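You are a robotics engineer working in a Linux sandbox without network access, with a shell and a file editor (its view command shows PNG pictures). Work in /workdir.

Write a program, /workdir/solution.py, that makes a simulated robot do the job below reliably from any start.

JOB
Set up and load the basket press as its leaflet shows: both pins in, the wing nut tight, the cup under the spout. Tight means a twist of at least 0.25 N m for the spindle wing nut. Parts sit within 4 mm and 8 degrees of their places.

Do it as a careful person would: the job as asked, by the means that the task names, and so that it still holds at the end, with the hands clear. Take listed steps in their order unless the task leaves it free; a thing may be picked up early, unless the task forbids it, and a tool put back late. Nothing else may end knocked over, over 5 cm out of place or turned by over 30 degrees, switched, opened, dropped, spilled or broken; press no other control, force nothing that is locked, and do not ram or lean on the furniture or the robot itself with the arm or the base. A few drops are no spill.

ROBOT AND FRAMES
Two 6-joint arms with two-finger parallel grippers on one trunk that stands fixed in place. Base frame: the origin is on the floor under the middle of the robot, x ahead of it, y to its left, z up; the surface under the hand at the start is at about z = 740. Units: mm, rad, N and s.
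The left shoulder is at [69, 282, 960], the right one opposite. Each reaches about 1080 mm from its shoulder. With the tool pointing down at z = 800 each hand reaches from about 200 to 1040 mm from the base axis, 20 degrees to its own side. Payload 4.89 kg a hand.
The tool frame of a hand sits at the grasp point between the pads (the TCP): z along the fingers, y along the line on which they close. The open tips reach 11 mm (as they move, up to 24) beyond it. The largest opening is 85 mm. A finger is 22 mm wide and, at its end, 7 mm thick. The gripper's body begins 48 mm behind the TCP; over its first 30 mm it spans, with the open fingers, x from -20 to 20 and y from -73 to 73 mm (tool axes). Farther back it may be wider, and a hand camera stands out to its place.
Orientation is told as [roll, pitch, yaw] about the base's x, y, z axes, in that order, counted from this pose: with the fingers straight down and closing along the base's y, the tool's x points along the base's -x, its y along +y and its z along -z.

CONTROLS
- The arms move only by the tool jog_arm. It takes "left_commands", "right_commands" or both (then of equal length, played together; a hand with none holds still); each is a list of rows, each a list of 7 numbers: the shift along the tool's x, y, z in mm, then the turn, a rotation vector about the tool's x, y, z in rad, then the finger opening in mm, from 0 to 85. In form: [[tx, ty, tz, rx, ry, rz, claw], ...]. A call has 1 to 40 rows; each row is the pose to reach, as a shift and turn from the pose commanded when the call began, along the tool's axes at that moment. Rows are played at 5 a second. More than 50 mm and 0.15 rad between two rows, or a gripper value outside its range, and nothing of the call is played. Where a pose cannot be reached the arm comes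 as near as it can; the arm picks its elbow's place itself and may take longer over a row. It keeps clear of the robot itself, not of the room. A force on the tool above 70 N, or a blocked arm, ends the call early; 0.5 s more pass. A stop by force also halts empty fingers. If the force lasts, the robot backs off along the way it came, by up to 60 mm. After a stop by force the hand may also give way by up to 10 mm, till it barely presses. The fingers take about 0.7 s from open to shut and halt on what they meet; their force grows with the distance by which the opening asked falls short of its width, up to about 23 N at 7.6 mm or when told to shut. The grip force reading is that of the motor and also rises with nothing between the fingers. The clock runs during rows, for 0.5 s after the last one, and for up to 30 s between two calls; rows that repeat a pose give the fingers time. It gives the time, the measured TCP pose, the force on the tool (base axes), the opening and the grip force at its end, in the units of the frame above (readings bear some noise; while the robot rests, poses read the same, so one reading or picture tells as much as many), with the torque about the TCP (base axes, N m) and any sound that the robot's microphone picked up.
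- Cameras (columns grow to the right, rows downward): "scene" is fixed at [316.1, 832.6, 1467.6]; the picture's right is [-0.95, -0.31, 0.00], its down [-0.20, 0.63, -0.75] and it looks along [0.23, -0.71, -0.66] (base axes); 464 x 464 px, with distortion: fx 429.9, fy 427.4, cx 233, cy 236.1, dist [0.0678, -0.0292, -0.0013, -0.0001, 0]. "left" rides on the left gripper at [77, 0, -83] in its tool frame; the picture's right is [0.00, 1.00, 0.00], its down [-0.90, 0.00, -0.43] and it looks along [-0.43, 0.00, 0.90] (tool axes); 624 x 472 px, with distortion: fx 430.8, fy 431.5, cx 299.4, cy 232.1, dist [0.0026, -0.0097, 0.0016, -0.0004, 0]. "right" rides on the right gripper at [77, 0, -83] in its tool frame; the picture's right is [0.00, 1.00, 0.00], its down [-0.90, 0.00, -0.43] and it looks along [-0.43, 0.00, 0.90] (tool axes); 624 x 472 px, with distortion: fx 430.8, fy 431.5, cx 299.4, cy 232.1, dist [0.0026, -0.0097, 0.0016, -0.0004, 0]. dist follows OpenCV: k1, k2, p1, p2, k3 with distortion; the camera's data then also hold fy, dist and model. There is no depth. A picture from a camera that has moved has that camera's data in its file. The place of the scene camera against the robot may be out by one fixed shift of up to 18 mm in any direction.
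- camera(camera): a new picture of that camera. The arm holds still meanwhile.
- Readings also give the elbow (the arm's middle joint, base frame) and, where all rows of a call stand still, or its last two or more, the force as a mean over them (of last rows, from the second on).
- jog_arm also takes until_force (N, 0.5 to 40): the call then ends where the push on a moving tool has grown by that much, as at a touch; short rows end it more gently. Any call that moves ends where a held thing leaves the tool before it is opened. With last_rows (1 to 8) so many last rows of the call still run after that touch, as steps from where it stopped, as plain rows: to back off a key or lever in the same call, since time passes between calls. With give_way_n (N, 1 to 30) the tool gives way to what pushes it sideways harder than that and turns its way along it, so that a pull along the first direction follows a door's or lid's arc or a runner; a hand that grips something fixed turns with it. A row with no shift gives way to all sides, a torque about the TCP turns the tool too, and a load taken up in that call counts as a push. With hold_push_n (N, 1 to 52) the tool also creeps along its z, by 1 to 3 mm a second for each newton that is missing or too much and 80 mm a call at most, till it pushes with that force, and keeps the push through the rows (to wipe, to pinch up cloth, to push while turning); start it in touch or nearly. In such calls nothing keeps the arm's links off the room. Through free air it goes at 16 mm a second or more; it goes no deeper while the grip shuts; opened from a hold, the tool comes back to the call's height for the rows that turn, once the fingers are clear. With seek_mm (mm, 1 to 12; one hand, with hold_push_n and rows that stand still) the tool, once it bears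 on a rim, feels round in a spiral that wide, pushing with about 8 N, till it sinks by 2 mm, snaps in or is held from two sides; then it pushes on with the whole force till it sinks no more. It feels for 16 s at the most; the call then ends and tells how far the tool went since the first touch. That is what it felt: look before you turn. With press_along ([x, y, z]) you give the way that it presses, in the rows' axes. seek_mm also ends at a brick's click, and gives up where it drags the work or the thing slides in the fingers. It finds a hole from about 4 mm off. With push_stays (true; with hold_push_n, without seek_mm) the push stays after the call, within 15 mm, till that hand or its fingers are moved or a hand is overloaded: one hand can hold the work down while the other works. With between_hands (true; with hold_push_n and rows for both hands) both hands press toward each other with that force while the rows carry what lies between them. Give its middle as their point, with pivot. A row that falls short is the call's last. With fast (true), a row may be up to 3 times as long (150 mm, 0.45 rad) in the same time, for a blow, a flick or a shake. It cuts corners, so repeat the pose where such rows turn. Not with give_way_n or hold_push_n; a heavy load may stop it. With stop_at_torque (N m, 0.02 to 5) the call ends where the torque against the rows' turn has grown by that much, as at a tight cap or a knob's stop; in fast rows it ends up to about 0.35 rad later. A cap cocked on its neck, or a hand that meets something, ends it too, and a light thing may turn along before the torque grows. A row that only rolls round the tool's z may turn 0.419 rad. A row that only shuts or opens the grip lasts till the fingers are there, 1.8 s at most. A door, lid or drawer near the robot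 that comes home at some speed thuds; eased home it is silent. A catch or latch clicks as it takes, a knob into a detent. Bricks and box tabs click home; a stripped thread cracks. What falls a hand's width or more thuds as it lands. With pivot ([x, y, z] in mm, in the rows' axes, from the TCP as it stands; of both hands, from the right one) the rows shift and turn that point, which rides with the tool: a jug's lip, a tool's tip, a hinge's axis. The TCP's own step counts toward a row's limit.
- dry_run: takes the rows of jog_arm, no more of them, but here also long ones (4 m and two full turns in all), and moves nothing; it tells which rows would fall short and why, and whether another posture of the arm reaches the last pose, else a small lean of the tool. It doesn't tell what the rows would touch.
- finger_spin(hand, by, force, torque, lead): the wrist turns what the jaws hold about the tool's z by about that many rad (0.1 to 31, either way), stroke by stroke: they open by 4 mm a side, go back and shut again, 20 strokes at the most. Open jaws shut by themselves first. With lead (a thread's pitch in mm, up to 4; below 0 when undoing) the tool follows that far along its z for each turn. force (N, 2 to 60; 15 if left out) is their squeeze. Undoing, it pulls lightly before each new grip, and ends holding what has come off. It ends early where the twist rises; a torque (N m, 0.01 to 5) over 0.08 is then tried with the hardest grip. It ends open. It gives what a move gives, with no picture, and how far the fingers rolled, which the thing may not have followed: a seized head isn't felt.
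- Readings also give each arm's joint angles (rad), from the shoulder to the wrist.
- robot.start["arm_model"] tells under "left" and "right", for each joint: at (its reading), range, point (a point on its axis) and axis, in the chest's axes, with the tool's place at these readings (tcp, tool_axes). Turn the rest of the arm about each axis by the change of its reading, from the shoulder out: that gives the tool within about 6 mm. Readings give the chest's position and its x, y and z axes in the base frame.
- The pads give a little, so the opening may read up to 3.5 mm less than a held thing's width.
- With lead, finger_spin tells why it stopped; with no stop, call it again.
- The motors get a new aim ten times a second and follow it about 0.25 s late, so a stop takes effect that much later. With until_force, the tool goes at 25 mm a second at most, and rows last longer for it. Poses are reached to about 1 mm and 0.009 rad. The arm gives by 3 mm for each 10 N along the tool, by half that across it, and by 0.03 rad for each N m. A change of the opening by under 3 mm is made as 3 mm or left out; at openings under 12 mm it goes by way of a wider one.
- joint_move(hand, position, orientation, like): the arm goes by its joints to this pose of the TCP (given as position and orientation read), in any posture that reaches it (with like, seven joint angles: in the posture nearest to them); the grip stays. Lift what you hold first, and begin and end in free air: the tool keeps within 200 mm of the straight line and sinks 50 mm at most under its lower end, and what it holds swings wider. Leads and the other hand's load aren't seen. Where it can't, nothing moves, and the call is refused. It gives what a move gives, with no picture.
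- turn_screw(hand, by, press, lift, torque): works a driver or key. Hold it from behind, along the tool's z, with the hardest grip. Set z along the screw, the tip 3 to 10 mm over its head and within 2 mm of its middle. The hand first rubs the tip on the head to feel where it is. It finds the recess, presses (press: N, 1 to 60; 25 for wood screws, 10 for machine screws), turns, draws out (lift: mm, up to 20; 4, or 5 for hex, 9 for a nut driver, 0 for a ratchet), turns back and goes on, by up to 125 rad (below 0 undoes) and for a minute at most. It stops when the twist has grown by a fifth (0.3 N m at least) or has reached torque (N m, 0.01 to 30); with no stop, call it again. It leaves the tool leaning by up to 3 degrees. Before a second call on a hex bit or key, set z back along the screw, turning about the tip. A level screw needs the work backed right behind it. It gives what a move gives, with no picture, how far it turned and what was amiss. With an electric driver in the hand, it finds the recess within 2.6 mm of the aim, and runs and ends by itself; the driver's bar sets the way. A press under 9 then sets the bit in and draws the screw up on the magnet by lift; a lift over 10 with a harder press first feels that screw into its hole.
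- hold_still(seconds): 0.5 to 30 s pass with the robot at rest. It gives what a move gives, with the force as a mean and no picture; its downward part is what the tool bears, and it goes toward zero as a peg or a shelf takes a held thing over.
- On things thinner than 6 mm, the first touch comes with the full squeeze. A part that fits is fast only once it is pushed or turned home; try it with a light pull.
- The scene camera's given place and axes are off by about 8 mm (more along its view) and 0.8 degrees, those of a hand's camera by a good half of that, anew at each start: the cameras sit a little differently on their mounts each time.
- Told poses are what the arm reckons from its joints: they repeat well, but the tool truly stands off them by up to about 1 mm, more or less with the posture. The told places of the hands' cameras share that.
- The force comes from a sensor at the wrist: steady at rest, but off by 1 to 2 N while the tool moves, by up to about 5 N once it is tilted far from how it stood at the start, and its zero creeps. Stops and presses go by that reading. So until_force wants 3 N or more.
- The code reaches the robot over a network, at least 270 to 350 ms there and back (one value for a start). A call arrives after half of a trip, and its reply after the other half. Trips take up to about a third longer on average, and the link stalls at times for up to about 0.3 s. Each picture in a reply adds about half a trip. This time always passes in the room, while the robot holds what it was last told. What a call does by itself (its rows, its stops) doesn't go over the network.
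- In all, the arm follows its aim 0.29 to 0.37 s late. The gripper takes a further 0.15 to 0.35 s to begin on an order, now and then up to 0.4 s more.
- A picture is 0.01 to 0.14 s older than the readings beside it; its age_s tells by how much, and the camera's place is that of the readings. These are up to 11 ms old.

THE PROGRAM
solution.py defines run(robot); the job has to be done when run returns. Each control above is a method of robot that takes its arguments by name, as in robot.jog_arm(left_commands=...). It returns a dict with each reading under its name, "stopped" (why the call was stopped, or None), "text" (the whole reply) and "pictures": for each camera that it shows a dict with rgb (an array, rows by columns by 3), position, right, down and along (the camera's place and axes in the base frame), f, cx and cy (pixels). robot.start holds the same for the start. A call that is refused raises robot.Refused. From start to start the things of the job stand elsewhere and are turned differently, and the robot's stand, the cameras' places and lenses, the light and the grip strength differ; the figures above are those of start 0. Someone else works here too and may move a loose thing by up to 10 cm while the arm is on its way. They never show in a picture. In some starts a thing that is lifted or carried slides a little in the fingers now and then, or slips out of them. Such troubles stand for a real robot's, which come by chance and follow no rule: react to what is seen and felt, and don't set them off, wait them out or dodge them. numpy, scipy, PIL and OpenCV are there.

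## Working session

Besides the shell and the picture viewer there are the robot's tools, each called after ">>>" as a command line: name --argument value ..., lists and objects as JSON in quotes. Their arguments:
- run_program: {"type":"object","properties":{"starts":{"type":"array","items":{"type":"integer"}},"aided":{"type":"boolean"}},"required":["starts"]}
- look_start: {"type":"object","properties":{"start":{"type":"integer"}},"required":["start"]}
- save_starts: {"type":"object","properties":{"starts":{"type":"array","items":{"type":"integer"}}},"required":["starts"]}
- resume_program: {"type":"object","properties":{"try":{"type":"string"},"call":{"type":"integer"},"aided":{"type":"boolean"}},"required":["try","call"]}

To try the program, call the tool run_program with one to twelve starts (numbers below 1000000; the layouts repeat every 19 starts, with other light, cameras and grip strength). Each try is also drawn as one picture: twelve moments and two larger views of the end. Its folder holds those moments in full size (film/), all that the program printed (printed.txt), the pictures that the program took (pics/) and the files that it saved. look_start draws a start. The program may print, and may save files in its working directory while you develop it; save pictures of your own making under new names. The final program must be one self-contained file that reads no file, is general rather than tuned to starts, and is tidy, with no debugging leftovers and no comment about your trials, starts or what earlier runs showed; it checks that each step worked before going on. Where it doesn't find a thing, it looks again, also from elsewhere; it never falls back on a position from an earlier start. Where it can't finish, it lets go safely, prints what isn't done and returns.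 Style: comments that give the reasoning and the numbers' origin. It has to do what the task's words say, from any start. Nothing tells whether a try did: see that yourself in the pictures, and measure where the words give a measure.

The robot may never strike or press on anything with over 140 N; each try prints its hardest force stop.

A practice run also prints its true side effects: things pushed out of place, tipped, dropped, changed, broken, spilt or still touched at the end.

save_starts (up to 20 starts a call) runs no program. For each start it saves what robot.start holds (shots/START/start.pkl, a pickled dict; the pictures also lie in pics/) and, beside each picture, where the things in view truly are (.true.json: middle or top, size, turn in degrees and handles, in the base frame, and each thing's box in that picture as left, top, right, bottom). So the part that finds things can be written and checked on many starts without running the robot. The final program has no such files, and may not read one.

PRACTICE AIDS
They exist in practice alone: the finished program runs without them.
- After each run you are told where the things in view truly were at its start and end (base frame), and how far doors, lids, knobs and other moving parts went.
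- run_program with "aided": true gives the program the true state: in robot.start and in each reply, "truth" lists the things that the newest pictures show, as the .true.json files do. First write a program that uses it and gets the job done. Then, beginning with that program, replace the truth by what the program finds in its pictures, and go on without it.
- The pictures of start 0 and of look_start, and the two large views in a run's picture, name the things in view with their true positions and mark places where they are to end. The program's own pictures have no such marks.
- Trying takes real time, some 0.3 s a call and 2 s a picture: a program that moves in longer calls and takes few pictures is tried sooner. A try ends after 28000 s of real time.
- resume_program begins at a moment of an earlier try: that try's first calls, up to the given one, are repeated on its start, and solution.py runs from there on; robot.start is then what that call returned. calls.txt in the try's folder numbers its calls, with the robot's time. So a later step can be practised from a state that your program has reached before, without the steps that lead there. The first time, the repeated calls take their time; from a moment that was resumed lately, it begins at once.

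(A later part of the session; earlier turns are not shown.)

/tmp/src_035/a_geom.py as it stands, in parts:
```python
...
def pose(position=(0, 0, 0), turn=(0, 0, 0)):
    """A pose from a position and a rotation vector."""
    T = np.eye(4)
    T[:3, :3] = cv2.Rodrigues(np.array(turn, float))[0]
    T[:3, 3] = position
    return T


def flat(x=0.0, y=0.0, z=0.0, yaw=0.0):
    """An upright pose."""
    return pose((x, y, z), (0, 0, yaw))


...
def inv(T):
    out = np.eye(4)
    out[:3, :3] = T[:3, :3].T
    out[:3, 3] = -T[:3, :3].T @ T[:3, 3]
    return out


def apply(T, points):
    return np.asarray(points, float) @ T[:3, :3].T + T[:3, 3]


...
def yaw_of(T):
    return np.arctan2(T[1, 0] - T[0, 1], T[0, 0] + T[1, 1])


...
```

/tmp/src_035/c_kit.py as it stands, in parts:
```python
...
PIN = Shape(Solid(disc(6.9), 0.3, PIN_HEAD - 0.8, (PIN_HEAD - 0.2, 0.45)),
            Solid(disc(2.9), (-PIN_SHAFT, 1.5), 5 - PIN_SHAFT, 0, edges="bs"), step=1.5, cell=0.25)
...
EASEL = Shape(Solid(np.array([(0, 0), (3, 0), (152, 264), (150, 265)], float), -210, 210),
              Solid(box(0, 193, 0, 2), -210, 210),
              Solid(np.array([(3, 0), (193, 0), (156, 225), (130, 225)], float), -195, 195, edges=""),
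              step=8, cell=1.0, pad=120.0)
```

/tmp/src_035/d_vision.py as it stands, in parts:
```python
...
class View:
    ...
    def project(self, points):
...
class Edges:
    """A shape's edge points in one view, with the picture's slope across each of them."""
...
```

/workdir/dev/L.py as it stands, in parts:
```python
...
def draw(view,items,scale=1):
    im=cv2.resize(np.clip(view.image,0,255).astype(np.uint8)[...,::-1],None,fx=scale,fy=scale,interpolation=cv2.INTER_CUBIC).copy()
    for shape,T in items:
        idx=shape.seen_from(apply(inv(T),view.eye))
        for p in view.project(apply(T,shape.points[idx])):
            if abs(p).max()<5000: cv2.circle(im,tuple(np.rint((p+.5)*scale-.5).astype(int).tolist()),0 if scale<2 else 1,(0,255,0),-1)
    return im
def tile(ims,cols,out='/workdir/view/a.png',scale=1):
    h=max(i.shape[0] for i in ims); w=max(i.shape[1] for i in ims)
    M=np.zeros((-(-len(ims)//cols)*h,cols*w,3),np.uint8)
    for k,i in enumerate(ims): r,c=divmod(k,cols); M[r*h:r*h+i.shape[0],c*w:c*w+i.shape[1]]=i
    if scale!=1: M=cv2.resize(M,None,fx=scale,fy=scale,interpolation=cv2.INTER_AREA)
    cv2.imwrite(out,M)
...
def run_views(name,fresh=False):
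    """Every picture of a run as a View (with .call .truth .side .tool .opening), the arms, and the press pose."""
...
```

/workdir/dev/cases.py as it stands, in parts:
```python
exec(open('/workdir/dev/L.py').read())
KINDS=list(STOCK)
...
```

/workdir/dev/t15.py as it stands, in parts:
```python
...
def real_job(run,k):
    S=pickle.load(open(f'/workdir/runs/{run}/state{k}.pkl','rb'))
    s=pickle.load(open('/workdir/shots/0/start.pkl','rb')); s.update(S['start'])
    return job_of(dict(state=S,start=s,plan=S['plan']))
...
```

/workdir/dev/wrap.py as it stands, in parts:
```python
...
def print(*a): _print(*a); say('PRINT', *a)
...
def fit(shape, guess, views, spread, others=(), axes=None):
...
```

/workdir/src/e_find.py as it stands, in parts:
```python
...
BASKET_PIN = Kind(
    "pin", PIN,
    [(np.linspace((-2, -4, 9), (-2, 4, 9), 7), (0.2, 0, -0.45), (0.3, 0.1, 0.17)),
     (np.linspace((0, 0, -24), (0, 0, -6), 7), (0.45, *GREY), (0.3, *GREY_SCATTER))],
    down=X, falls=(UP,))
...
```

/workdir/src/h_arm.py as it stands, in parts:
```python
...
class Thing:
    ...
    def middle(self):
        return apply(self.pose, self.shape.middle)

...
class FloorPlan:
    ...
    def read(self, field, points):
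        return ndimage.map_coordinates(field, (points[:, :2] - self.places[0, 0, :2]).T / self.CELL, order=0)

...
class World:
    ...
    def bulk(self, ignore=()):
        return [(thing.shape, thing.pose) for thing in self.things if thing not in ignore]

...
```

```bash
cd /workdir && cat src/j_bench.py
```

```text
# --------------------------------------------------------------------------------------
# Knowing the table: a survey with both hand cameras, and a fresh look before each grasp.
# --------------------------------------------------------------------------------------
AREA = np.array([(170, -700), (1200, 700)])  # all that the arms can reach of the table
SURROUNDS = AREA + ((0, -300), (100, 300))  # an easel that stands here may still reach into that
STOCK = {SILVER_HALF: 1, BLACK_HALF: 1, MASH_BAG: 2, HALF_MOON: 2, THRUST_PLATE: 1, WING_NUT: 1,
         MUST_CUP: 1, BASKET_PIN: 2, PIN_HOLDER: 1, PRESS_BLOCK: 2}
SEEN = 0.3  # the least support of a fit to a part that is looked at closely


class Bench:
    """The two arms, and what they know of the table."""

    def __init__(self, robot):
        self.world = World(TABLE)
        self.arms = [Arm(robot, side, self.world) for side in ("left", "right")]
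        self.arms[0].other, self.arms[1].other = self.arms[::-1]
        self.old_views, self.old_poses = [], {}  # the survey's views, and where they show each part

    def park(self, arm):
        if not arm.held and gap(arm.tool, arm.aside)[0] > 20:
            arm.travel(arm.aside, WIDE)

    def visit(self, arm, T):
        """The view from a tool pose, in a list that is empty if the arm cannot get there."""
        try:
            self.park(arm.other)
            arm.travel(T, WIDE)
        except Trouble:
            return []
        return [arm.look()]

    def sweep_table(self, shift=0.0):
        """Views of the whole table from above; the hand turns between them, for the calibration."""
        views = []
        for arm in self.arms:
            for x, y, heading, slant in ((400, 450, 0.2, 0), (420, 130, -0.9, 0), (670, 110, 0.6, 0.1), (950, 120, -0.5, 0.5),
                                         (900, 450, 0.1, 0.4), (640, 520, 1.2, 0.2)):
                target = (x + shift, arm.outward * (y - shift), self.world.table)
                views += self.visit(arm, arm.aimed(target, 490, arm.outward * heading + shift / 100, slant))
        return views

    def look_round(self, arm, target, distance, count, slants=(-0.5, -0.15, 0.2, 0.55), start=None, screens=()):
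        """Views of a point from as different sides as the arm can reach, beginning near the pose start.

        They look past the easels, and past the (shape, pose) pairs in screens.
        """
        def apart(A, B):
            return np.dot(gap(A @ arm.mount, B @ arm.mount), (1, 60))

        start = arm.tool if start is None else start
        screens = [*screens, *self.world.easels()]
        options = [arm.aimed(target, distance, heading, slant)
                   for heading in np.arange(12) * np.pi / 6 for slant in slants]
        options = [T for T in options if arm.room(T, WIDE) > 20 and not any(
            shape.hides(apply(inv(U), [target]), (inv(U) @ T @ arm.mount)[:3, 3])[0] for shape, U in screens)]
        views, visited = [], []
        while options and len(views) < count:
            ranks = [-min(apart(T, U) for U in visited) if visited else apart(T, start) for T in options]
            visited.append(options.pop(int(np.argmin(ranks))))
            views += self.visit(arm, visited[-1])
        return views

    def look_at(self, target, distance, count, screens=()):
        """Views of a point by the nearer arm, and by the other one as far as they are too few."""
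        views = []
        for arm in sorted(self.arms, key=lambda arm: np.linalg.norm(target - arm.kinematics.base)):
            views += self.look_round(arm, target, distance, count - len(views), screens=screens)
        return views

    def survey(self):
        """Find the press, set the cameras right on it, then find the easels and the parts."""
        world, views = self.world, []
        for shift in (0, 90, -70):
            views += self.sweep_table(shift)
            if not views:
                continue
            learn_wood(views, world.table)
            guesses = Chart(views, *AREA, world.table).matches(THE_PRESS, THE_PRESS.rests[0])[:1]
            if guesses:
                press = fit(PRESS, guesses[0], views, (5, 5, 0.01, 1e-5, 1e-5, 0.04))[0]
                press, support = calibrate(press, views, (6, 3, 1.5))
                if support > 0.5:
                    break
        else:
            raise Trouble("the press was not found")
        world.press = Thing(PRESS, press)
        world.things = [world.press]
        while len(world.things) < 5:
            T = Chart(views, *SURROUNDS, world.table, world.bulk([world.press])).easel()
            if T is None:
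                break
            world.things.append(Thing(EASEL, T, margin=3.0))
        with self.wary():
            for arm in self.arms[::-1]:  # only close views tell a camera's shift from its turn
                views += self.look_round(arm, apply(press, (-30, 0, 70)), 235, 5)
        world.press.pose = calibrate(press, views, (4, 2, 1, 0))[0]
        world.table = world.press.pose[2, 3]
        chart = Chart(views, *AREA, world.table, world.easels())
        for kind in STOCK:
            finds = chart.find(kind, world.bulk(), kind.rests[:1])[:STOCK[kind]]
            world.things += [Thing(kind.shape, T, kind) for quality, T in finds if quality > kind.bar]
        world.floor_plan = FloorPlan(Chart(views, *SURROUNDS, world.table, world.easels()), world.things)
        with self.wary():
            self.track_down(views)
        self.old_views, self.old_poses = views, {thing: thing.pose for thing in world.things if thing.kind}

    @contextlib.contextmanager
    def wary(self):
        """Keep the arms over the tallest loose part, as long as it is unsure what lies where."""
        self.world.unseen = HALF_HEIGHT + 10
        try:
            yield
        finally:
            self.world.unseen = 0.0

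    def missing(self, kind):
        return STOCK[kind] - sum(thing.kind is kind for thing in self.world.things)

    def examine(self, kind, lead, views, bar):
        """Add the part that close views show near a pose, however it lies, if there is one."""
        world, point = self.world, apply(lead, kind.shape.middle)
        if close := self.look_at(point, 200 + kind.shape.radius, 3, world.bulk()):
            views = [view for view in views if view.shows(point[None], world.easels())[0]][:5]
            quality, T = Hunt(kind, views + close, world.table, world.bulk()).identify(lead, close)
            if quality > bar and (kind is not BASKET_PIN or shows_brass(T, close)):
                world.things.append(Thing(kind.shape, T, kind))

    def track_down(self, views):
        """Look closely at what has the outline of a missing part that lies on the table."""
        world = self.world
        chart = Chart(views, *AREA, world.table, world.bulk())  # it may lie where most views are blocked
        for kind in filter(self.missing, STOCK):
            for quality, T in chart.find(kind, world.bulk(), kind.rests, 6)[:3]:
                if self.missing(kind) and quality > 0.5 * kind.bar:
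                    self.examine(kind, T, [], 0.9 * kind.bar)

    def revisit(self, olds):
        """Take some of the survey's views again; returns pairs of the new and the old one."""
        return [(view, old) for old in sorted(olds, key=self.old_views.index) for arm in self.arms if arm.lens is old.lens
                for view in self.visit(arm, old.pose @ inv(arm.mount @ arm.lens.offset))]

    def take_stock(self, pairs, least):
        """See whether the loose things are still there, and look closely at what is new since the survey."""
        world, views = self.world, [view for view, old in pairs]
        for thing in [thing for thing in world.things if thing.kind and not thing.place]:
            if sum(view.shows(thing.middle[None], world.bulk([thing]))[0] for view in views) > 1:
                try:
                    self.see_again(thing, views)
                except Lost:
                    world.things.remove(thing)
        gone = [(thing.shape, T) for thing, T in self.old_poses.items()
                if thing not in world.things or gap(thing.pose, T)[0] > 5]
        for view, old in pairs:
            view.news = changes(view, old, world.table, gone)
        for kind in filter(self.missing, STOCK):
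            for lead in itertools.islice(Hunt(kind, views, world.table, world.bulk()).leads(least), 4):
                self.examine(kind, lead, views, 0.75 * kind.bar)  # what is new is hardly a look-alike
                if not self.missing(kind):
                    break

    def review(self, point):
        """Look round a point, where something may have been moved or have fallen, and if need be everywhere."""
        round_it = np.vstack([ring(radius, self.world.table) for radius in (40, 150)]) + point * (1, 1, 0)
        olds = sorted(self.old_views, key=lambda old: -old.shows(round_it, self.world.easels()).sum())
        pairs = []
        with self.wary():
            for some, least in ((olds[:5], 0.2), (olds[5:], 0.12)):  # faint leads wait till all is seen
                pairs += self.revisit(some)
                self.take_stock(pairs, least)
                if not any(map(self.missing, STOCK)):
                    return
            if pairs:
                self.track_down([view for view, old in pairs])

    def search(self, kind):
        """Look over the whole table from new places for a loose part of a kind."""
        for shift in (60, -50):
            with self.wary():
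                if views := self.sweep_table(shift):
                    self.track_down(views)
            if any(thing.kind is kind and not thing.place for thing in self.world.things):
                return
        raise Stuck(f"a {kind.name} was not found")

    def see_again(self, thing, views):
        """Fit a loose thing anew."""
        kind, world = thing.kind, self.world
        axes, spread = flat(*thing.middle, yaw_of(thing.pose @ inv(kind.rest))), (3, 3, 0.1, 1e-5, 1e-5, 0.08)
        # Only two views tell how a fallen part leans, and whether a pin lies with one end raised.
        if len(views) > 1 and not kind.upright(thing.pose):
            spread = (3, 3, 1, 0.06, 0.06, 0.1)
        elif len(views) > 1 and kind is BASKET_PIN:
            spread = (3, 3, 1, 1e-5, 0.08, 0.1)
        T, support = fit(thing.shape, thing.pose, views, spread, world.bulk([thing]), axes)
        if support * kind.likeness([T], views, [view.open_pixels() for view in views])[0] ** 0.15 < SEEN:
            raise Lost(thing, f"the {kind.name} is not where it had been")
        thing.pose = shifted(T, max(0.0, world.table - apply(T, thing.shape.points)[:, 2].min()) * UP)

    def see_press(self, views):
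        """The press as these views have it: this takes out what the arm is off by in this posture."""
        press = self.world.press
        T, support = fit(PRESS, press.pose, views, (0.4, 0.4, 0.2, 1e-5, 1e-5, 0.001), self.world.bulk([press]))
        return T if support > 0.4 else press.pose

    def free_spots(self, thing, rest):
        """Poses on bare table, clear of all else, in which a thing can be laid down; near ones first."""
        world, centred = self.world, shifted(rest, -apply(rest, thing.shape.middle) * (1, 1, 0))
        reach = np.linalg.norm(apply(centred, thing.shape.corners)[:, :2], axis=1).max()
        places = world.floor_plan.places[::10, ::10].reshape(-1, 3)
        places = places[world.floor_plan.bare_room(places) > max(reach, 40)]  # the fingers need room as well
        middle = np.array([520, 0, world.table])  # both arms reach well here
        order = np.argsort(np.linalg.norm(places - middle, axis=1) + 0.3 * np.linalg.norm(places - thing.middle, axis=1))
        clear = (place for place in places[order] if world.clearance(np.array([(*place + 20 * UP, reach)]), [thing]) > 35)
        return [flat(*place, yaw) @ centred for place in itertools.islice(clear, 12) for yaw in np.arange(8) * np.pi / 4]
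```

```bash
cd /workdir && cat > /tmp/v1.py <<'E'
exec(open('/workdir/dev/L.py').read())
V,arms,P,s=run_views('036_start210')
ims=[]
for v in V:
    if v.call in (341,343,362,364,383,385,391,393,411,413,438,440):
        p=v.project(np.array([[605,-402,747.]]))[0]; x,y=np.rint(p).astype(int)
        im=np.clip(v.image,0,255).astype(np.uint8)[...,::-1]
        im=cv2.copyMakeBorder(im,100,100,100,100,cv2.BORDER_CONSTANT)[y+10:y+190,x+10:x+190]
        im=cv2.resize(im,None,fx=2,fy=2,interpolation=cv2.INTER_CUBIC); cv2.putText(im,str(v.call),(5,20),0,0.6,(0,0,255),2); ims.append(im)
print([v.call for v in V if 339<v.call<442])
tile(ims,4)
E
python /tmp/v1.py
```

```text
[341, 343, 350, 352, 354, 356, 358, 362, 364, 373, 375, 377, 379, 381, 383, 385, 387, 389, 391, 393, 400, 402, 404, 406, 408, 410, 413, 420, 422, 424, 426, 429, 432, 434, 436, 438, 440]
```

View /workdir/view/a.png

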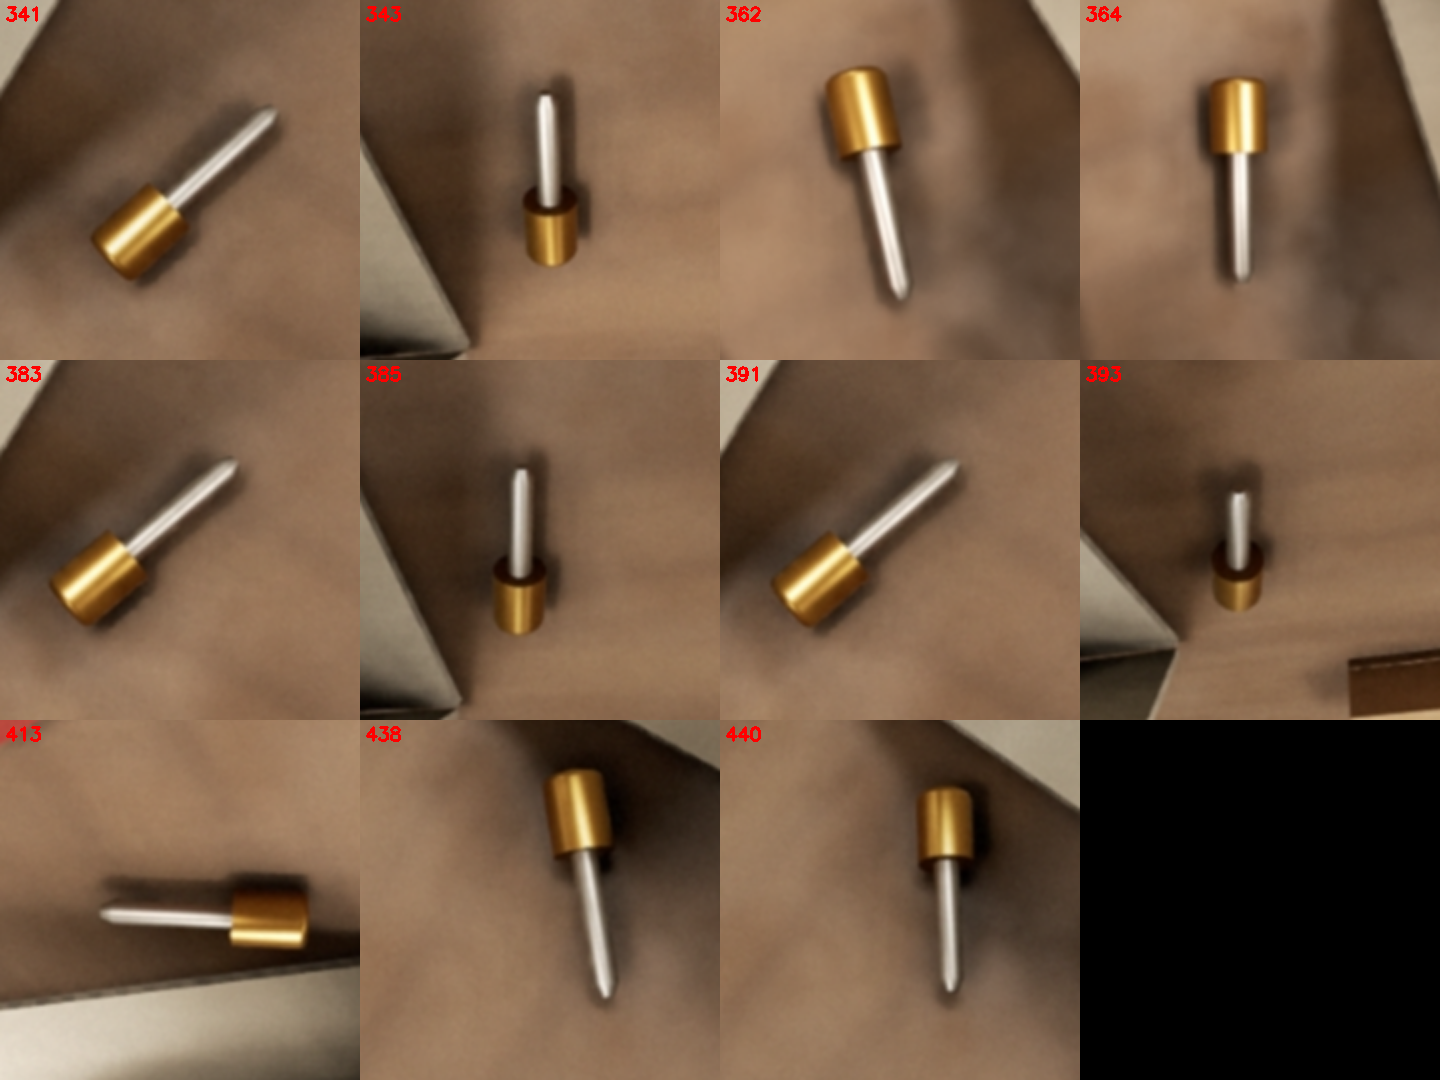

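```bash
cd /workdir && cat src/d_vision.py; cat dev/t15.py
```

```text
# --------------------------------------------------------------------------------------
# Seeing: a shape's pose is fitted to the edges in pictures.
# --------------------------------------------------------------------------------------
EDGE_FLOOR = 4.0  # grey levels per pixel: a weaker slope is grain or a soft shadow
HUE_WEIGHTS = (50, 0, 150)  # turn a tint into about as many grey levels


def tint(colour):
    """Brightness, redness and blueness as logarithms, so that light and cast only add to them."""
    red, green, blue = np.moveaxis(np.log(np.maximum(colour, 0) + 8.0), -1, 0)
    return np.stack([(red + green + blue) / 3, red - green, blue - green], -1)


class Lens:
    """What a hand's told poses are off by, and how its camera sees the table.

    offset: how the camera truly sits on its mount. zeros: what each joint's reading is off by.
    """

    def __init__(self):
        self.offset, self.zeros, self.wood = np.eye(4), np.zeros(6), np.zeros(3)

    def correction(self, screws):
        """From told to true poses, in a posture whose joints move the hand by these screws."""
        twist = screws @ self.zeros
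        return pose(twist[:3], twist[3:])


class View:
    """A picture, its camera, and the robot's own parts that stand in it."""
    SHADES = 64  # per grey level: many views are kept, and so they fit into 16 bits

    def __init__(self, picture, lens, screws, blockers=()):
        self.lens, self.screws, self.blockers = lens, screws, list(blockers)
        self.news = 1.0  # or per pixel, how far it differs from an older view
        self.shades = np.int16(cv2.GaussianBlur(np.float32(picture["rgb"]) * self.SHADES, (0, 0), 0.7))
        self.size = np.array(self.shades.shape[1::-1])
        self.focal = np.array([picture["f"], picture.get("fy", picture["f"])], float)
        self.centre = np.array([picture["cx"], picture["cy"]], float)
        self.bend = np.array(picture.get("dist", np.zeros(5)), float)
        u, _, vt = np.linalg.svd(np.array([picture[axis] for axis in ("right", "down", "along")], float).T)
        self.told = np.eye(4)
        self.told[:3, :3], self.told[:3, 3] = u @ vt, picture["position"]

    @property
    def image(self):
        return np.float32(self.shades) / self.SHADES

    @property
    def pose(self):
        return self.lens.correction(self.screws) @ self.told @ self.lens.offset

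    @property
    def eye(self):
        return self.pose[:3, 3]

    def coarser(self, times):
        """This view with pixels that are so many times as wide."""
        view = copy.copy(self)
        view.shades = cv2.resize(self.shades, None, fx=1 / times, fy=1 / times, interpolation=cv2.INTER_AREA)
        view.size = np.array(view.shades.shape[1::-1])
        view.focal, view.centre = self.focal / times, (self.centre + 0.5) / times - 0.5
        return view

    def project(self, points):
        local = apply(inv(self.pose), points)
        depth = np.maximum(local[..., 2], 1e-3)
        x, y = local[..., 0] / depth, local[..., 1] / depth
        r2 = np.minimum(x * x + y * y, 1.5)  # the lens model folds back far outside the picture
        k1, k2, p1, p2, k3 = self.bend
        radial = 1 + r2 * (k1 + r2 * (k2 + r2 * k3))
        inside = r2 < 1.5
        bent = np.stack([x * radial + inside * (2 * p1 * x * y + p2 * (r2 + 2 * x * x)),
                         y * radial + inside * (p1 * (r2 + 2 * y * y) + 2 * p2 * x * y)], -1)
        return bent * self.focal + self.centre

    def on_plane(self, pixels, z):
        """Where the sight lines of pixels come down to the height z."""
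        xy = (pixels - self.centre) / self.focal
        r2 = (xy ** 2).sum(-1, keepdims=True)  # a hand's lens bends so little that it is undone to first order
        way = np.insert(xy / (1 + r2 * (self.bend[0] + r2 * self.bend[1])), 2, 1, axis=-1) @ self.pose[:3, :3].T
        return self.eye + way * ((z - self.eye[2]) / np.minimum(way[..., 2], -0.05))[..., None]

    def frames(self, pixels, border=3):
        return ((pixels > border) & (pixels < self.size - 1 - border)).all(-1)

    def shows(self, points, others=()):
        """Which points lie in the picture and behind none of the (shape, pose) pairs."""
        shown = self.frames(self.project(points))
        for shape, T in self.blockers + list(others):
            if shown.any():
                back = inv(T)
                shown[shown] = ~shape.hides(apply(back, points[shown]), apply(back, self.eye))
        return shown

    def open_pixels(self, others=()):
        """A mask of the picture without its border, the fingers and the given (shape, pose) pairs."""
        mask = np.pad(np.ones(self.size[::-1] - 2, np.uint8), 1)
        for shape, T in self.blockers + list(others):
            for solid in shape.solids:
                corners = apply(T, solid.corners[::len(solid.corners) // 150 + 1])
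                rods = np.linspace(corners[:, None], corners[None], 5).reshape(-1, 3)
                ahead = rods[apply(inv(self.pose), rods)[:, 2] > 10]
                if len(ahead):
                    pixels = np.clip(self.project(ahead), -2e4, 2e4).astype(np.int32)
                    cv2.fillConvexPoly(mask, cv2.convexHull(pixels), 0)
        return cv2.erode(mask, np.ones((7, 7), np.uint8))

    def tints(self, points):
        """The tints at rows of points, against the table's."""
        return tint(self.sample(self.project(points))) - self.lens.wood

    def sample(self, pixels):
        shades = cv2.remap(self.shades, np.float32(pixels), None, cv2.INTER_CUBIC, borderMode=cv2.BORDER_REPLICATE)
        return np.float32(shades) / self.SHADES


class Edges:
    """A shape's edge points in one view, with the picture's slope across each of them."""
    STEP = 0.5  # pixels

    def __init__(self, view, shape, T, reach, others=()):
        index = shape.seen_from(apply(inv(T), view.eye))
        index = index[::len(index) // 900 + 1]
        points = apply(T, shape.points[index])
        pixels = view.project(points)
        along = view.project(points + shape.along[index] @ T[:3, :3].T) - pixels
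        camera = view.pose
        local = apply(inv(camera), points)
        scale = view.focal[0] / np.maximum(local[:, 2], 1)
        # An edge that points at the camera says nothing.
        keep = view.shows(points, others) & (np.linalg.norm(along, axis=1) > 0.2 * scale)
        self.points, self.count = points[keep], int(keep.sum())
        pixels, along, local = pixels[keep], unit(along[keep]), local[keep]
        across = along[:, ::-1] * (1, -1)
        # How many pixels the edge moves across itself for 1 mm along each base axis.
        lean = -(across * local[:, :2]).sum(1) / local[:, 2]
        self.pull = np.c_[across, lean] @ camera[:3, :3].T * scale[keep, None]
        self.offsets = np.arange(-reach, reach + self.STEP / 2, self.STEP)
        self.slope = np.zeros((self.count, len(self.offsets)))
        if self.count:
            spots = np.arange(-reach - self.STEP, reach + 1.5 * self.STEP, self.STEP)
            line = pixels[:, None] + across[:, None] * spots[:, None]
            colours = sum(view.sample(line + k * along[:, None]) for k in (-1, 0, 1)) / 3
            if shape.by_hue:
                colours = tint(colours) * HUE_WEIGHTS
            self.slope = np.linalg.norm(colours[:, 2:] - colours[:, :-2], axis=2)
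        self.peaks = np.zeros(self.slope.shape, bool)
        middle = self.slope[:, 1:-1]
        self.peaks[:, 1:-1] = (middle >= self.slope[:, :-2]) & (middle > self.slope[:, 2:]) & (middle > EDGE_FLOOR)
        self.strength = self.peaks * self.slope ** 2 / (self.slope ** 2 + (2.5 * EDGE_FLOOR) ** 2)

    def jacobian(self, frame):
        """Pixels across each edge per shift and turn of the shape along the axes of a frame."""
        return np.hstack([self.pull @ frame[:3, :3],
                          np.cross(self.points - frame[:3, 3], self.pull) @ frame[:3, :3]])

    def nearest(self, width):
        """Offset (pixels) and strength of the likeliest edge at each point."""
        best = (self.strength * np.exp(-0.5 * (self.offsets / width) ** 2)).argmax(1)
        k, rows = np.clip(best, 1, len(self.offsets) - 2), np.arange(self.count)
        a, b, c = (self.slope[rows, k + i] for i in (-1, 0, 1))
        fine = np.clip(0.5 * (a - c) / np.minimum(a - 2 * b + c, -1e-6), -1, 1)
        return self.offsets[k] + fine * self.STEP, self.strength[rows, best]


def nudged(T, frame, twist):
    """The pose shifted and turned along the axes of a frame."""
    return frame @ pose(twist[:3], twist[3:]) @ inv(frame) @ T


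def robust_solve(jacobian, offsets, weights, width, spread, drift=0.0):
    """Least squares that ignores offsets far over width; spread and drift are the prior."""
    step = np.zeros(jacobian.shape[1])
    for _ in range(6):
        # Neighbouring points share their errors, so each counts a quarter.
        w = 0.25 * weights / (1 + ((offsets - jacobian @ step) / width) ** 2) ** 2
        step = np.linalg.solve(jacobian.T @ (jacobian * w[:, None]) + np.diag(spread ** -2.0),
                               jacobian.T @ (w * offsets) - drift / spread ** 2)
    return step


def coarse_search(edges, frame, spread):
    """The twist within about two spreads that lays most of the shape on edges."""
    jacobian = np.vstack([e.jacobian(frame) for e in edges])
    strength = np.vstack([e.strength for e in edges])
    thin = len(jacobian) // 400 + 1
    jacobian, strength = jacobian[::thin], strength[::thin]
    rng, rows = np.random.default_rng(0), np.arange(len(jacobian))
    tries = np.zeros((1, 6))
    for scatter, blur in ((1.0, 2.5), (0.4, 2.0), (0.2, 1.3), (0.08, 0.9)):
        soft = ndimage.gaussian_filter1d(strength, blur / Edges.STEP, axis=1, mode="constant")
        soft = np.minimum(soft * 2.5 * blur / Edges.STEP, 1)
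        soft[:, [0, -1]] = 0
        tries = np.vstack([tries, tries[rng.integers(len(tries), size=2000)]
                           + rng.normal(size=(2000, 6)) * spread * scatter])
        cells = np.rint((tries @ jacobian.T - edges[0].offsets[0]) / Edges.STEP).astype(int)
        scores = soft[rows, np.clip(cells, 0, soft.shape[1] - 1)].mean(1)
        tries = tries[np.argsort(0.002 * ((tries / spread) ** 2).sum(1) - scores)[:25]]
    return tries[0]


def fit(shape, guess, views, spread, others=(), axes=None):
    """The shape's pose near a guess, and the share of its edges that the pictures bear out.

    spread: how far off the guess may be (3 x mm, 3 x rad) along the axes of the pose
    `axes`, or else along the base's axes through the shape's middle.
    """
    spread = np.array(spread, float)
    frame = pose(apply(guess, shape.middle)) if axes is None else axes
    if shape.by_hue:  # hue is grainy and cloth is lumpy: a pixel need not be finer than 0.9 mm
        views = [view.coarser(max(1.0, 0.9 * view.focal[0] / np.linalg.norm(view.eye - frame[:3, 3]))) for view in views]
    edges = [Edges(view, shape, guess, 1, others) for view in views]
    views = [view for view, e in zip(views, edges) if e.count >= 12]
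    if not views:
        return guess, 0.0
    swing = np.concatenate([np.linalg.norm(e.jacobian(frame) * spread, axis=1) for e in edges if e.count])
    reach = float(np.clip(np.ceil(2.5 * np.percentile(swing, 80)), 4, 45))
    twist = coarse_search([Edges(view, shape, guess, reach, others) for view in views], frame, spread)
    for reach in (4, 3, 2.5, 2.5):
        edges = [Edges(view, shape, nudged(guess, frame, twist), reach, others) for view in views]
        offsets, weights = np.hstack([e.nearest(reach / 2) for e in edges])
        twist = twist + robust_solve(np.vstack([e.jacobian(frame) for e in edges]), offsets, weights,
                                     reach / 2.5, spread, twist)
    support = (weights * np.exp(-0.5 * offsets ** 2)).sum() / max(len(offsets), 12)
    return nudged(guess, frame, twist), float(support)


def calibrate(press, views, doubts):
    """Fit the press's pose and each hand's errors together; returns the pose and its support.

    Each view is first matched on its own, as far as doubt mm away. That finds the right edges
    even while the camera is still far off.
    """
    lenses = list(dict.fromkeys(view.lens for view in views))
    # The press stands level on the table. A camera is off by some 5 mm and half a degree, and
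    # a joint by the 1.5 mrad that make a millimetre at the tool.
    spread = np.array([50, 50, 0.3, 1e-5, 1e-5, 1] + ([5, 5, 8] + [0.01] * 3 + [0.0015] * 6) * len(lenses))
    for doubt in doubts:
        frame, blocks, found = pose(apply(press, PRESS.middle)), [], []
        for view in views:
            seen = fit(PRESS, press, [view], [doubt] * 3 + [doubt / 600] * 3)[0] if doubt else press
            edges, slip = Edges(view, PRESS, seen, 2.5), inv(frame) @ seen @ inv(press) @ frame
            block = np.zeros((edges.count, len(spread)))
            block[:, :6] = edges.jacobian(frame)
            column = 6 + 12 * lenses.index(view.lens)
            block[:, column:column + 12] = -np.c_[edges.jacobian(view.pose), edges.jacobian(np.eye(4)) @ view.screws]
            offsets, weights = edges.nearest(1.25)
            blocks.append(block)
            found.append((offsets + block[:, :6] @ twist_of(slip), weights * np.exp(-0.5 * offsets ** 2)))
        offsets, weights = np.hstack(found)
        drift = np.concatenate([(0, 0, press[2, 3] - TABLE, 0, 0, 0)]
                               + [np.r_[twist_of(lens.offset), lens.zeros] for lens in lenses])
        step = robust_solve(np.vstack(blocks), offsets, weights, 1.5 + 1.5 * doubt, spread, drift)
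        press = nudged(press, frame, step[:6])
        for lens, change in zip(lenses, step[6:].reshape(-1, 12)):
            lens.offset, lens.zeros = lens.offset @ pose(change[:3], change[3:6]), lens.zeros + change[6:]
    return press, float(weights.sum() / max(len(weights), 12))


# planning for parts that have come to rest against something
_s=open("/workdir/dev/t14.py").read(); exec(_s[:_s.rindex("if __na"+"me__")])
def real_job(run,k):
    S=pickle.load(open(f'/workdir/runs/{run}/state{k}.pkl','rb'))
    s=pickle.load(open('/workdir/shots/0/start.pkl','rb')); s.update(S['start'])
    return job_of(dict(state=S,start=s,plan=S['plan']))
RUNS=sorted(os.path.basename(os.path.dirname(f)) for f in glob.glob('/workdir/runs/026_*/state8.pkl'))
def case(seed):
    rng=np.random.default_rng(seed); k=rng.choice([2,2,2,2,4,6,8,8,10,11,12,12,0]); 
    while not os.path.exists(f'/workdir/runs/{(run:=rng.choice(RUNS))}/state{k}.pkl'): pass
    job=real_job(run,k); w=job.world; K=job.places[k].kind
    t=next(t for t in w.things if t.kind is K and not t.place); w.things.remove(t); balls=t.balls()
    for _ in range(1000):
        rest=K.rests[0 if rng.random()<.6 else rng.integers(len(K.rests))].pose
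        p=t.middle+(w.press.middle-t.middle)*rng.random()+rng.normal(size=3)*50
        T=flat(p[0],p[1],w.table,rng.uniform(0,7))@rest; way=level(rng.uniform(0,7))
        if w.clearance(moved(T,balls))<5: continue
        for _ in range(60):
            c=w.clearance(moved(T,balls))
            if c<.6: break
            T=shifted(T,way*min(c,5))
        if c<.6 and w.floor_plan.bare_room(apply(T,K.shape.middle)[None])[0]>=0 and T[0,3]>220:
            near=min(w.things,key=lambda o:o.shape.distance(apply(inv(o.pose)@T,balls[:,:3])).min())
            return job,K,T,f"{run} {K.name} at {apply(T,K.shape.middle).round()} {'up' if K.upright(T) else 'fallen'} by {near.kind.name if near.kind else 'easel' if near.shape is EASEL else 'press'}"
if __name__=='__main__':
    for seed in eval(sys.argv[1]):
        t0=time.time(); job,K,T,text=case(seed); print(seed,text,':',plan_line(job,K,T),'(%.0fs)'%(time.time()-t0),flush=True)
```

```bash
cd /workdir && grep -n "PIN" src/c_kit.py | head -20; grep "\] fit" runs/036_start210/trace.txt | awk -F'[[ ]' '$2>=339 && $2<=393' | cut -c1-200 | head -40; ls runs/036_start210/*.pkl
```

```text
6:BASE_TOP, FLOOR, POST_TOP, SPINDLE_TOP = 6.0, 65.5, 111.5, 196.0
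10:PIN_SHAFT, PIN_HEAD = 32.0, 17.5
23:    Solid(disc(6.9), FLOOR, SPINDLE_TOP - 4, (SPINDLE_TOP + 0.3, 1.8), edges="ts"),
57:PIN = Shape(Solid(disc(6.9), 0.3, PIN_HEAD - 0.8, (PIN_HEAD - 0.2, 0.45)),
58:            Solid(disc(2.9), (-PIN_SHAFT, 1.5), 5 - PIN_SHAFT, 0, edges="bs"), step=1.5, cell=0.25)
59:PIN_BLOCK = Shape(Solid(box(-45, 0, -18, 18), 0, 22, hole=disc(3.8, -25), edges="t"),
[343 1176s] fit pin 2v sup 0.47 moved [ 0.86 3.61 -0.37] [ 0.3 0.88 -0.14]
[358 1209s] fit half-moon board 5v sup 0.80 moved [-0.24 0.14 0.01] [-0. 0. 0.08]
[358 1209s] fit half-moon board 5v sup 0.74 moved [-0.31 0.28 -0.02] [-0. 0. -0.04]
[358 1209s] fit thrust plate 5v sup 0.75 moved [-0.17 -0.02 -0.08] [-0. 0. 0.17]
[358 1209s] fit wing nut 5v sup 0.74 moved [-0.11 -0.04 -0.01] [ 0. 0. -0.03]
[358 1209s] fit pin block 5v sup 0.74 moved [-0.2 -0.06 -0.01] [-0. 0. 0.09]
[358 1209s] fit press block 5v sup 0.70 moved [-0.16 0.1 -0.02] [0. 0. 0.28]
[358 1209s] fit press block 5v sup 0.70 moved [ 0.13 0. -0.01] [-0. 0. 0.11]
[358 1209s] fit pin 5v sup 0.63 moved [ 0.3 -0.82 -0.09] [ 0.44 1.29 -0.24]
[364 1238s] fit pin 2v sup 0.49 moved [1.58 2.58 0.11] [-1.07 -3.05 2.64]
[381 1282s] fit half-moon board 5v sup 0.83 moved [-0.05 0.08 -0.02] [-0. 0. -0.08]
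[381 1282s] fit half-moon board 5v sup 0.76 moved [-0. -0.03 -0. ] [-0. 0. 0.01]
[381 1282s] fit thrust plate 5v sup 0.76 moved [-0.09 0.14 -0.05] [-0. 0. 0.43]
[381 1282s] fit wing nut 5v sup 0.74 moved [-0.09 0.3 0. ] [0. 0. 0.24]
[381 1282s] fit pin block 5v sup 0.74 moved [-0.09 0.31 -0. ] [-0. 0. -0.12]
[381 1282s] fit press block 5v sup 0.70 moved [-0.18 0.02 -0.03] [ 0. 0. -0.1]
[381 1282s] fit press block 5v sup 0.65 moved [-0.38 0.22 -0.02] [-0. 0. 0.18]
[381 1282s] fit pin 5v sup 0.40 moved [-3.09 -7.68 0.11] [-1.32 -4.4 1.08]
[385 1299s] fit pin 2v sup 0.45 moved [ 1.99 -3.24 -0.04] [ 0.78 2.8 -1.66]
[389 1313s] fit pin 2v sup 0.50 moved [ 0.81 -0.3 0.08] [ 1.59 5.13 -0.53]
[393 1332s] fit pin 2v sup 0.49 moved [-1.3 -3.82 -0.05] [ 0.41 1.28 -0.04]
runs/036_start210/cal.pkl
runs/036_start210/log.pkl
runs/036_start210/state0.pkl
runs/036_start210/state1.pkl
runs/036_start210/state2.pkl
runs/036_start210/state3.pkl
runs/036_start210/state4.pkl
runs/036_start210/state5.pkl
runs/036_start210/state6.pkl
runs/036_start210/state7.pkl
```

```bash
cd /workdir && cat src/c_kit.py; cat dev/t14.py
```

```text
# --------------------------------------------------------------------------------------
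# The kit, in mm. The sizes were measured by fitting these shapes to close pictures.
# The press's frame lies on the table under the spindle, with x away from the spout.
# --------------------------------------------------------------------------------------
TABLE = 740.0  # the table's height in the base frame, as the task gives it
BASE_TOP, FLOOR, POST_TOP, SPINDLE_TOP = 6.0, 65.5, 111.5, 196.0
POST_Y, CUP_X, CUP_LEVEL = 77.0, -116.6, 8.0
HALF_HEIGHT, BAG_HEIGHT, BOARD_HEIGHT, BLOCK_HEIGHT, PLATE_HEIGHT = 72.0, 52.0, 14.0, 26.0, 22.0
BLACK_LUG_TOP, SILVER_LUG_TOP = 53.5, 61.0
PIN_SHAFT, PIN_HEAD = 32.0, 17.5
RIM = FLOOR + HALF_HEIGHT

PRESS = Shape(
    Solid(box(-146.4, 92.3, -104, 104), 0, BASE_TOP, edges="t"),
    *(Solid(disc(5.4, x, y), BASE_TOP, 11, edges="t") for x in (-135.9, 80.2) for y in (-93, 93)),
    Solid(disc(27.7, -116.9), BASE_TOP, 7.4, hole=disc(24.2, -116.9), edges="t"),
    Solid(np.vstack([arc(72, -2.93, 2.93, count=68), arc(68.9, 2.93, -2.93, count=68)]),
          FLOOR, 74.6, edges="t"),
    Solid(disc(72), FLOOR - 3, FLOOR, edges=""),
    Solid(box(-101.6, -68, -14.6, 14.6), FLOOR - 3, 72, edges="t"),
    *(Solid(disc(7.5, 0, y), BASE_TOP, POST_TOP, hole=disc(3.35, 0, y), edges="ts")
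      for y in (-POST_Y, POST_Y)),
    Solid(disc(6.9), FLOOR, SPINDLE_TOP - 4, (SPINDLE_TOP + 0.3, 1.8), edges="ts"),
    step=3.0)


def basket_half(lug_top):
    """Ten staves, two hoops, two lugs; x runs from the basket's axis to the middle stave gap."""
    staves = [Solid(turned(box(53.6, 58.9, -6.55, 6.55), (k - 4.5) * np.pi / 10), 0, 71.6, edges="ts")
              for k in range(10)]
    hoop = np.vstack([arc(60.3, -1.53, 1.53, count=40), arc(58.6, 1.53, -1.53, count=40)])
    lugs = [Solid(disc(8.1, 0, y), lug_top - 6.7, lug_top, hole=disc(3.45, 0, y), edges="tb")
            for y in (-POST_Y, POST_Y)]
    return Shape(*staves, Solid(hoop, 10.4, 24.4, edges="tb"), Solid(hoop, 47.3, 61.3, edges="tb"), *lugs)


def mirrored(half_outline):
    """A whole outline from its half with y >= 0."""
    upper = np.array(half_outline, float)
    return np.vstack([upper[:-1], upper[:0:-1] * (1, -1)])


# The cloth shines grey toward its outline, so that only the hue shows where a bag ends.
BAG = Shape(Solid(
    mirrored([(50, 0), (49.2, 8.3), (47, 16.8), (43.4, 24.8), (38, 32.2), (31.3, 39), (23.2, 44.1), (15.4, 46.6),
              (8.7, 46.8), (4.3, 43.4), (2.1, 37.1), (1.2, 28), (0.7, 19), (1.4, 12.8), (4.4, 7.7), (7.4, 3.7),
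              (8.4, 0)]),
    (0, 8), (3, 4), (9, 0.9), 22, (41, 0.6), (46.5, 2.6), (50, 5.3), (BAG_HEIGHT, 8)), step=3.0, by_hue=True)
BOARD = Shape(Solid(np.vstack([arc(50.2, -1.553, 1.553, count=40), arc(8.6, 1.466, -1.466, count=10)]),
                    0, BOARD_HEIGHT))
BLOCK = Shape(Solid(box(-36.2, 36.2, -10.4, 10.4), 0.3, BLOCK_HEIGHT - 0.3))
PLATE = Shape(Solid(disc(33.9), 0, 8.2, hole=disc(7.9), edges="tb"),
              Solid(disc(16), 8.2, PLATE_HEIGHT, hole=disc(7.9)))
NUT = Shape(Solid(disc(14.2), 0, 22, hole=disc(7.4)),
            Solid(box(13.3, 29.6, -3.8, 3.8), 4.7, 22.8), Solid(box(-29.6, -13.3, -3.8, 3.8), 4.7, 22.8))
CUP = Shape(Solid(disc(24), (0, 2.8), (14, 1.9), (28, 0.9), 41.5, hole=disc(22.5)))
PIN = Shape(Solid(disc(6.9), 0.3, PIN_HEAD - 0.8, (PIN_HEAD - 0.2, 0.45)),
            Solid(disc(2.9), (-PIN_SHAFT, 1.5), 5 - PIN_SHAFT, 0, edges="bs"), step=1.5, cell=0.25)
PIN_BLOCK = Shape(Solid(box(-45, 0, -18, 18), 0, 22, hole=disc(3.8, -25), edges="t"),
                  Solid(box(0, 45, -18, 18), 0, 22, hole=disc(3.8, 25), edges="t"))
# A leaflet's easel, drawn lying on its side: a panel that leans back by 30 degrees, a foot
# plate, and the room between them, where its struts stand.
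EASEL = Shape(Solid(np.array([(0, 0), (3, 0), (152, 264), (150, 265)], float), -210, 210),
              Solid(box(0, 193, 0, 2), -210, 210),
              Solid(np.array([(3, 0), (193, 0), (156, 225), (130, 225)], float), -195, 195, edges=""),
              step=8, cell=1.0, pad=120.0)


# planning for the recorded drop cases
exec(open('/workdir/dev/cases.py').read())
F='/workdir/dev/found.pkl'
def found():
    if os.path.exists(F): return pickle.load(open(F,'rb'))
    out=[]; plans={}
    for n,c in enumerate(load_cases()):
        K=c['K']; bulk=[(t.shape,t.pose) for t in c['things'] if t.margin<10]
        q,T=Hunt(K,c['C'],c['table'],bulk).identify(pose(c['mid']-K.shape.middle),c['C'])
        if c['run'] not in plans:
            plans[c['run']]=Chart(c['survey'],*AREA,c['table'],[b for b in bulk if b[0] is EASEL]).bare([Thing(KINDS[k].shape,U) for k,U,i in c['first']])
            start=pickle.load(open(f"/workdir/runs/{c['run']}/log.pkl",'rb'))[0]
        out.append(dict(n=n,kind=KINDS.index(K),T=T,q=q,state=c['state'],plan=plans[c['run']],start=start,err=np.linalg.norm(apply(T,K.shape.middle)-c['mid'])))
    pickle.dump(out,open(F,'wb')); return out
def job_of(f):
    S=f['state']; r=_R(); r.start=f['start']; job=Job(r); w=job.world; w.table=S['table']; w.unseen=0; w.things=[]
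    for kk,T,m,p in S['things']:
        if m>10: continue
        t=Thing(PRESS if kk=='P' else EASEL if kk=='E' else KINDS[kk].shape,T,None if isinstance(kk,str) else KINDS[kk],m)
        if p is not None: t.place=job.places[p]; job.places[p].thing=t; t.place.done=True
        w.things.append(t)
    w.press=w.things[0]; w.floor_plan=plan_from(f['plan'],w.things)
    for a,(l,mount) in zip(job.arms,S['lens']): vars(a.lens).update(l); a.mount=mount
    return job
def plan_line(job,K,T):
    w=job.world; pl=next(p for p in job.places if p.kind is K)
    for t in w.things:
        if t.kind is K: t.kind=None
    t=Thing(K.shape,T,K); w.things.append(t); line=''
    if pl.drop: job.aim_beside_twin(pl,False)
    for k in range(4):
        try: m,t,d=job.choose(pl)
        except Trouble: return line+'STUCK'
        line+=f'{m.__name__} '
        if m==job.make_way: line+=f'{(d[1]-d[0].pose)[:3,3].round()} > '; d[0].pose=d[1]; continue
        if m==job.drag: line+=f'{d[2][:3,3].round()} > '; t.pose=d[2]@t.pose; continue
        line+=f'{d[0].side[0]} w{d[1].width} c{d[1].cost+taking_cost(d[0],t,d[1]):.1f} lean {np.degrees(slant_of(t.pose@d[1].tool)):.0f} '
        if m!=job.move_over: return line
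        t.pose=d[2]; line+='> '
    return line
if __name__=='__main__':
    args=sys.argv[1:]; part=None
    if args and args[0] in('e','o'): part=int(args.pop(0)=='o')
    for f in found():
        if args and str(f['n']) not in args or part is not None and f['n']%2!=part: continue
        t0=time.time(); K=KINDS[f['kind']]
        print(f['n'],K.name,'err %.1f'%f['err'],apply(f['T'],K.shape.middle).round(),'tilt',round(np.degrees(tilt_of(f['T']))),plan_line(job_of(f),K,f['T']),'(%.0fs)'%(time.time()-t0),flush=True)
```

```bash
cd /workdir && cat > /tmp/v2.py <<'E'
_s=open("/workdir/dev/t15.py").read(); exec(_s[:_s.rindex("if __na"+"me__")])
V,arms,P,s=run_views('036_start210')
job=real_job('036_start210',3); w=job.world
print([(t.kind.name if t.kind else 'E' if t.shape is EASEL else 'P', t.pose[:3,3].round()) for t in w.things])
by={v.call:v for v in V}
def pinT(mid,yaw): return flat(*mid,yaw)@pose(turn=(0,np.pi/2,0))@flat(z=-PIN.middle[2])
for calls,mid in (((341,343),(605.09,-398.45,747.12)),):
    vs=[by[c] for c in calls]
    yaw=np.arctan2(-401.14+398.45,611.24-605.09)
    T=pinT(mid,yaw); print(T[:3,3])
    axes=flat(*mid,yaw_of(T@inv(BASKET_PIN.rest)))
    ims=[]
    for oth in ([],w.bulk()):
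      for spread in ((3,3,1,1e-5,0.08,0.1),(1,1,.5,1e-5,0.03,0.03)):
        U,sup=fit(PIN,T,vs,spread,oth,axes); print(len(oth),spread,apply(U,PIN.middle),sup,[Edges(v,PIN,U,1,oth).count for v in vs])
        for v in vs:
            p=v.project(np.array([mid]))[0]; x,y=np.rint(p*4).astype(int)
            ims.append(draw(v,[(PIN,U)],4)[y-170:y+170,x-170:x+170])
tile(ims,4)
E
python /tmp/v2.py
```

```text
[('P', array([636., -39., 740.])), ('E', array([784., -39., 740.])), ('E', array([ 668., -659.,  740.])), ('E', array([778., 751., 740.])), ('silver-hooped half', array([636., -39., 806.])), ('black-hooped half', array([636., -40., 806.])), ('mash bag', array([507., 268., 740.])), ('mash bag', array([375.,  78., 740.])), ('half-moon board', array([ 430., -236.,  740.])), ('half-moon board', array([424., -85., 740.])), ('thrust plate', array([ 588., -309.,  740.])), ('wing nut', array([ 804., -350.,  740.])), ('cup', array([386., 268., 740.])), ('pin block', array([ 715., -354.,  740.])), ('press block', array([ 405., -293.,  740.])), ('press block', array([ 478., -406.,  740.])), ('pin', array([ 635., -116.,  867.]))]
[ 611.82 -401.4   747.12]
0 (3, 3, 1, 1e-05, 0.08, 0.1) [ 605.17 -395.17  746.75] 0.4754726534251646 [93, 113]
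0 (1, 1, 0.5, 1e-05, 0.03, 0.03) [ 604.68 -397.84  747.02] 0.4357275674457136 [93, 114]
17 (3, 3, 1, 1e-05, 0.08, 0.1) [ 605.17 -395.17  746.75] 0.4754726534251646 [93, 113]
17 (1, 1, 0.5, 1e-05, 0.03, 0.03) [ 604.68 -397.84  747.02] 0.4357275674457136 [93, 114]
```

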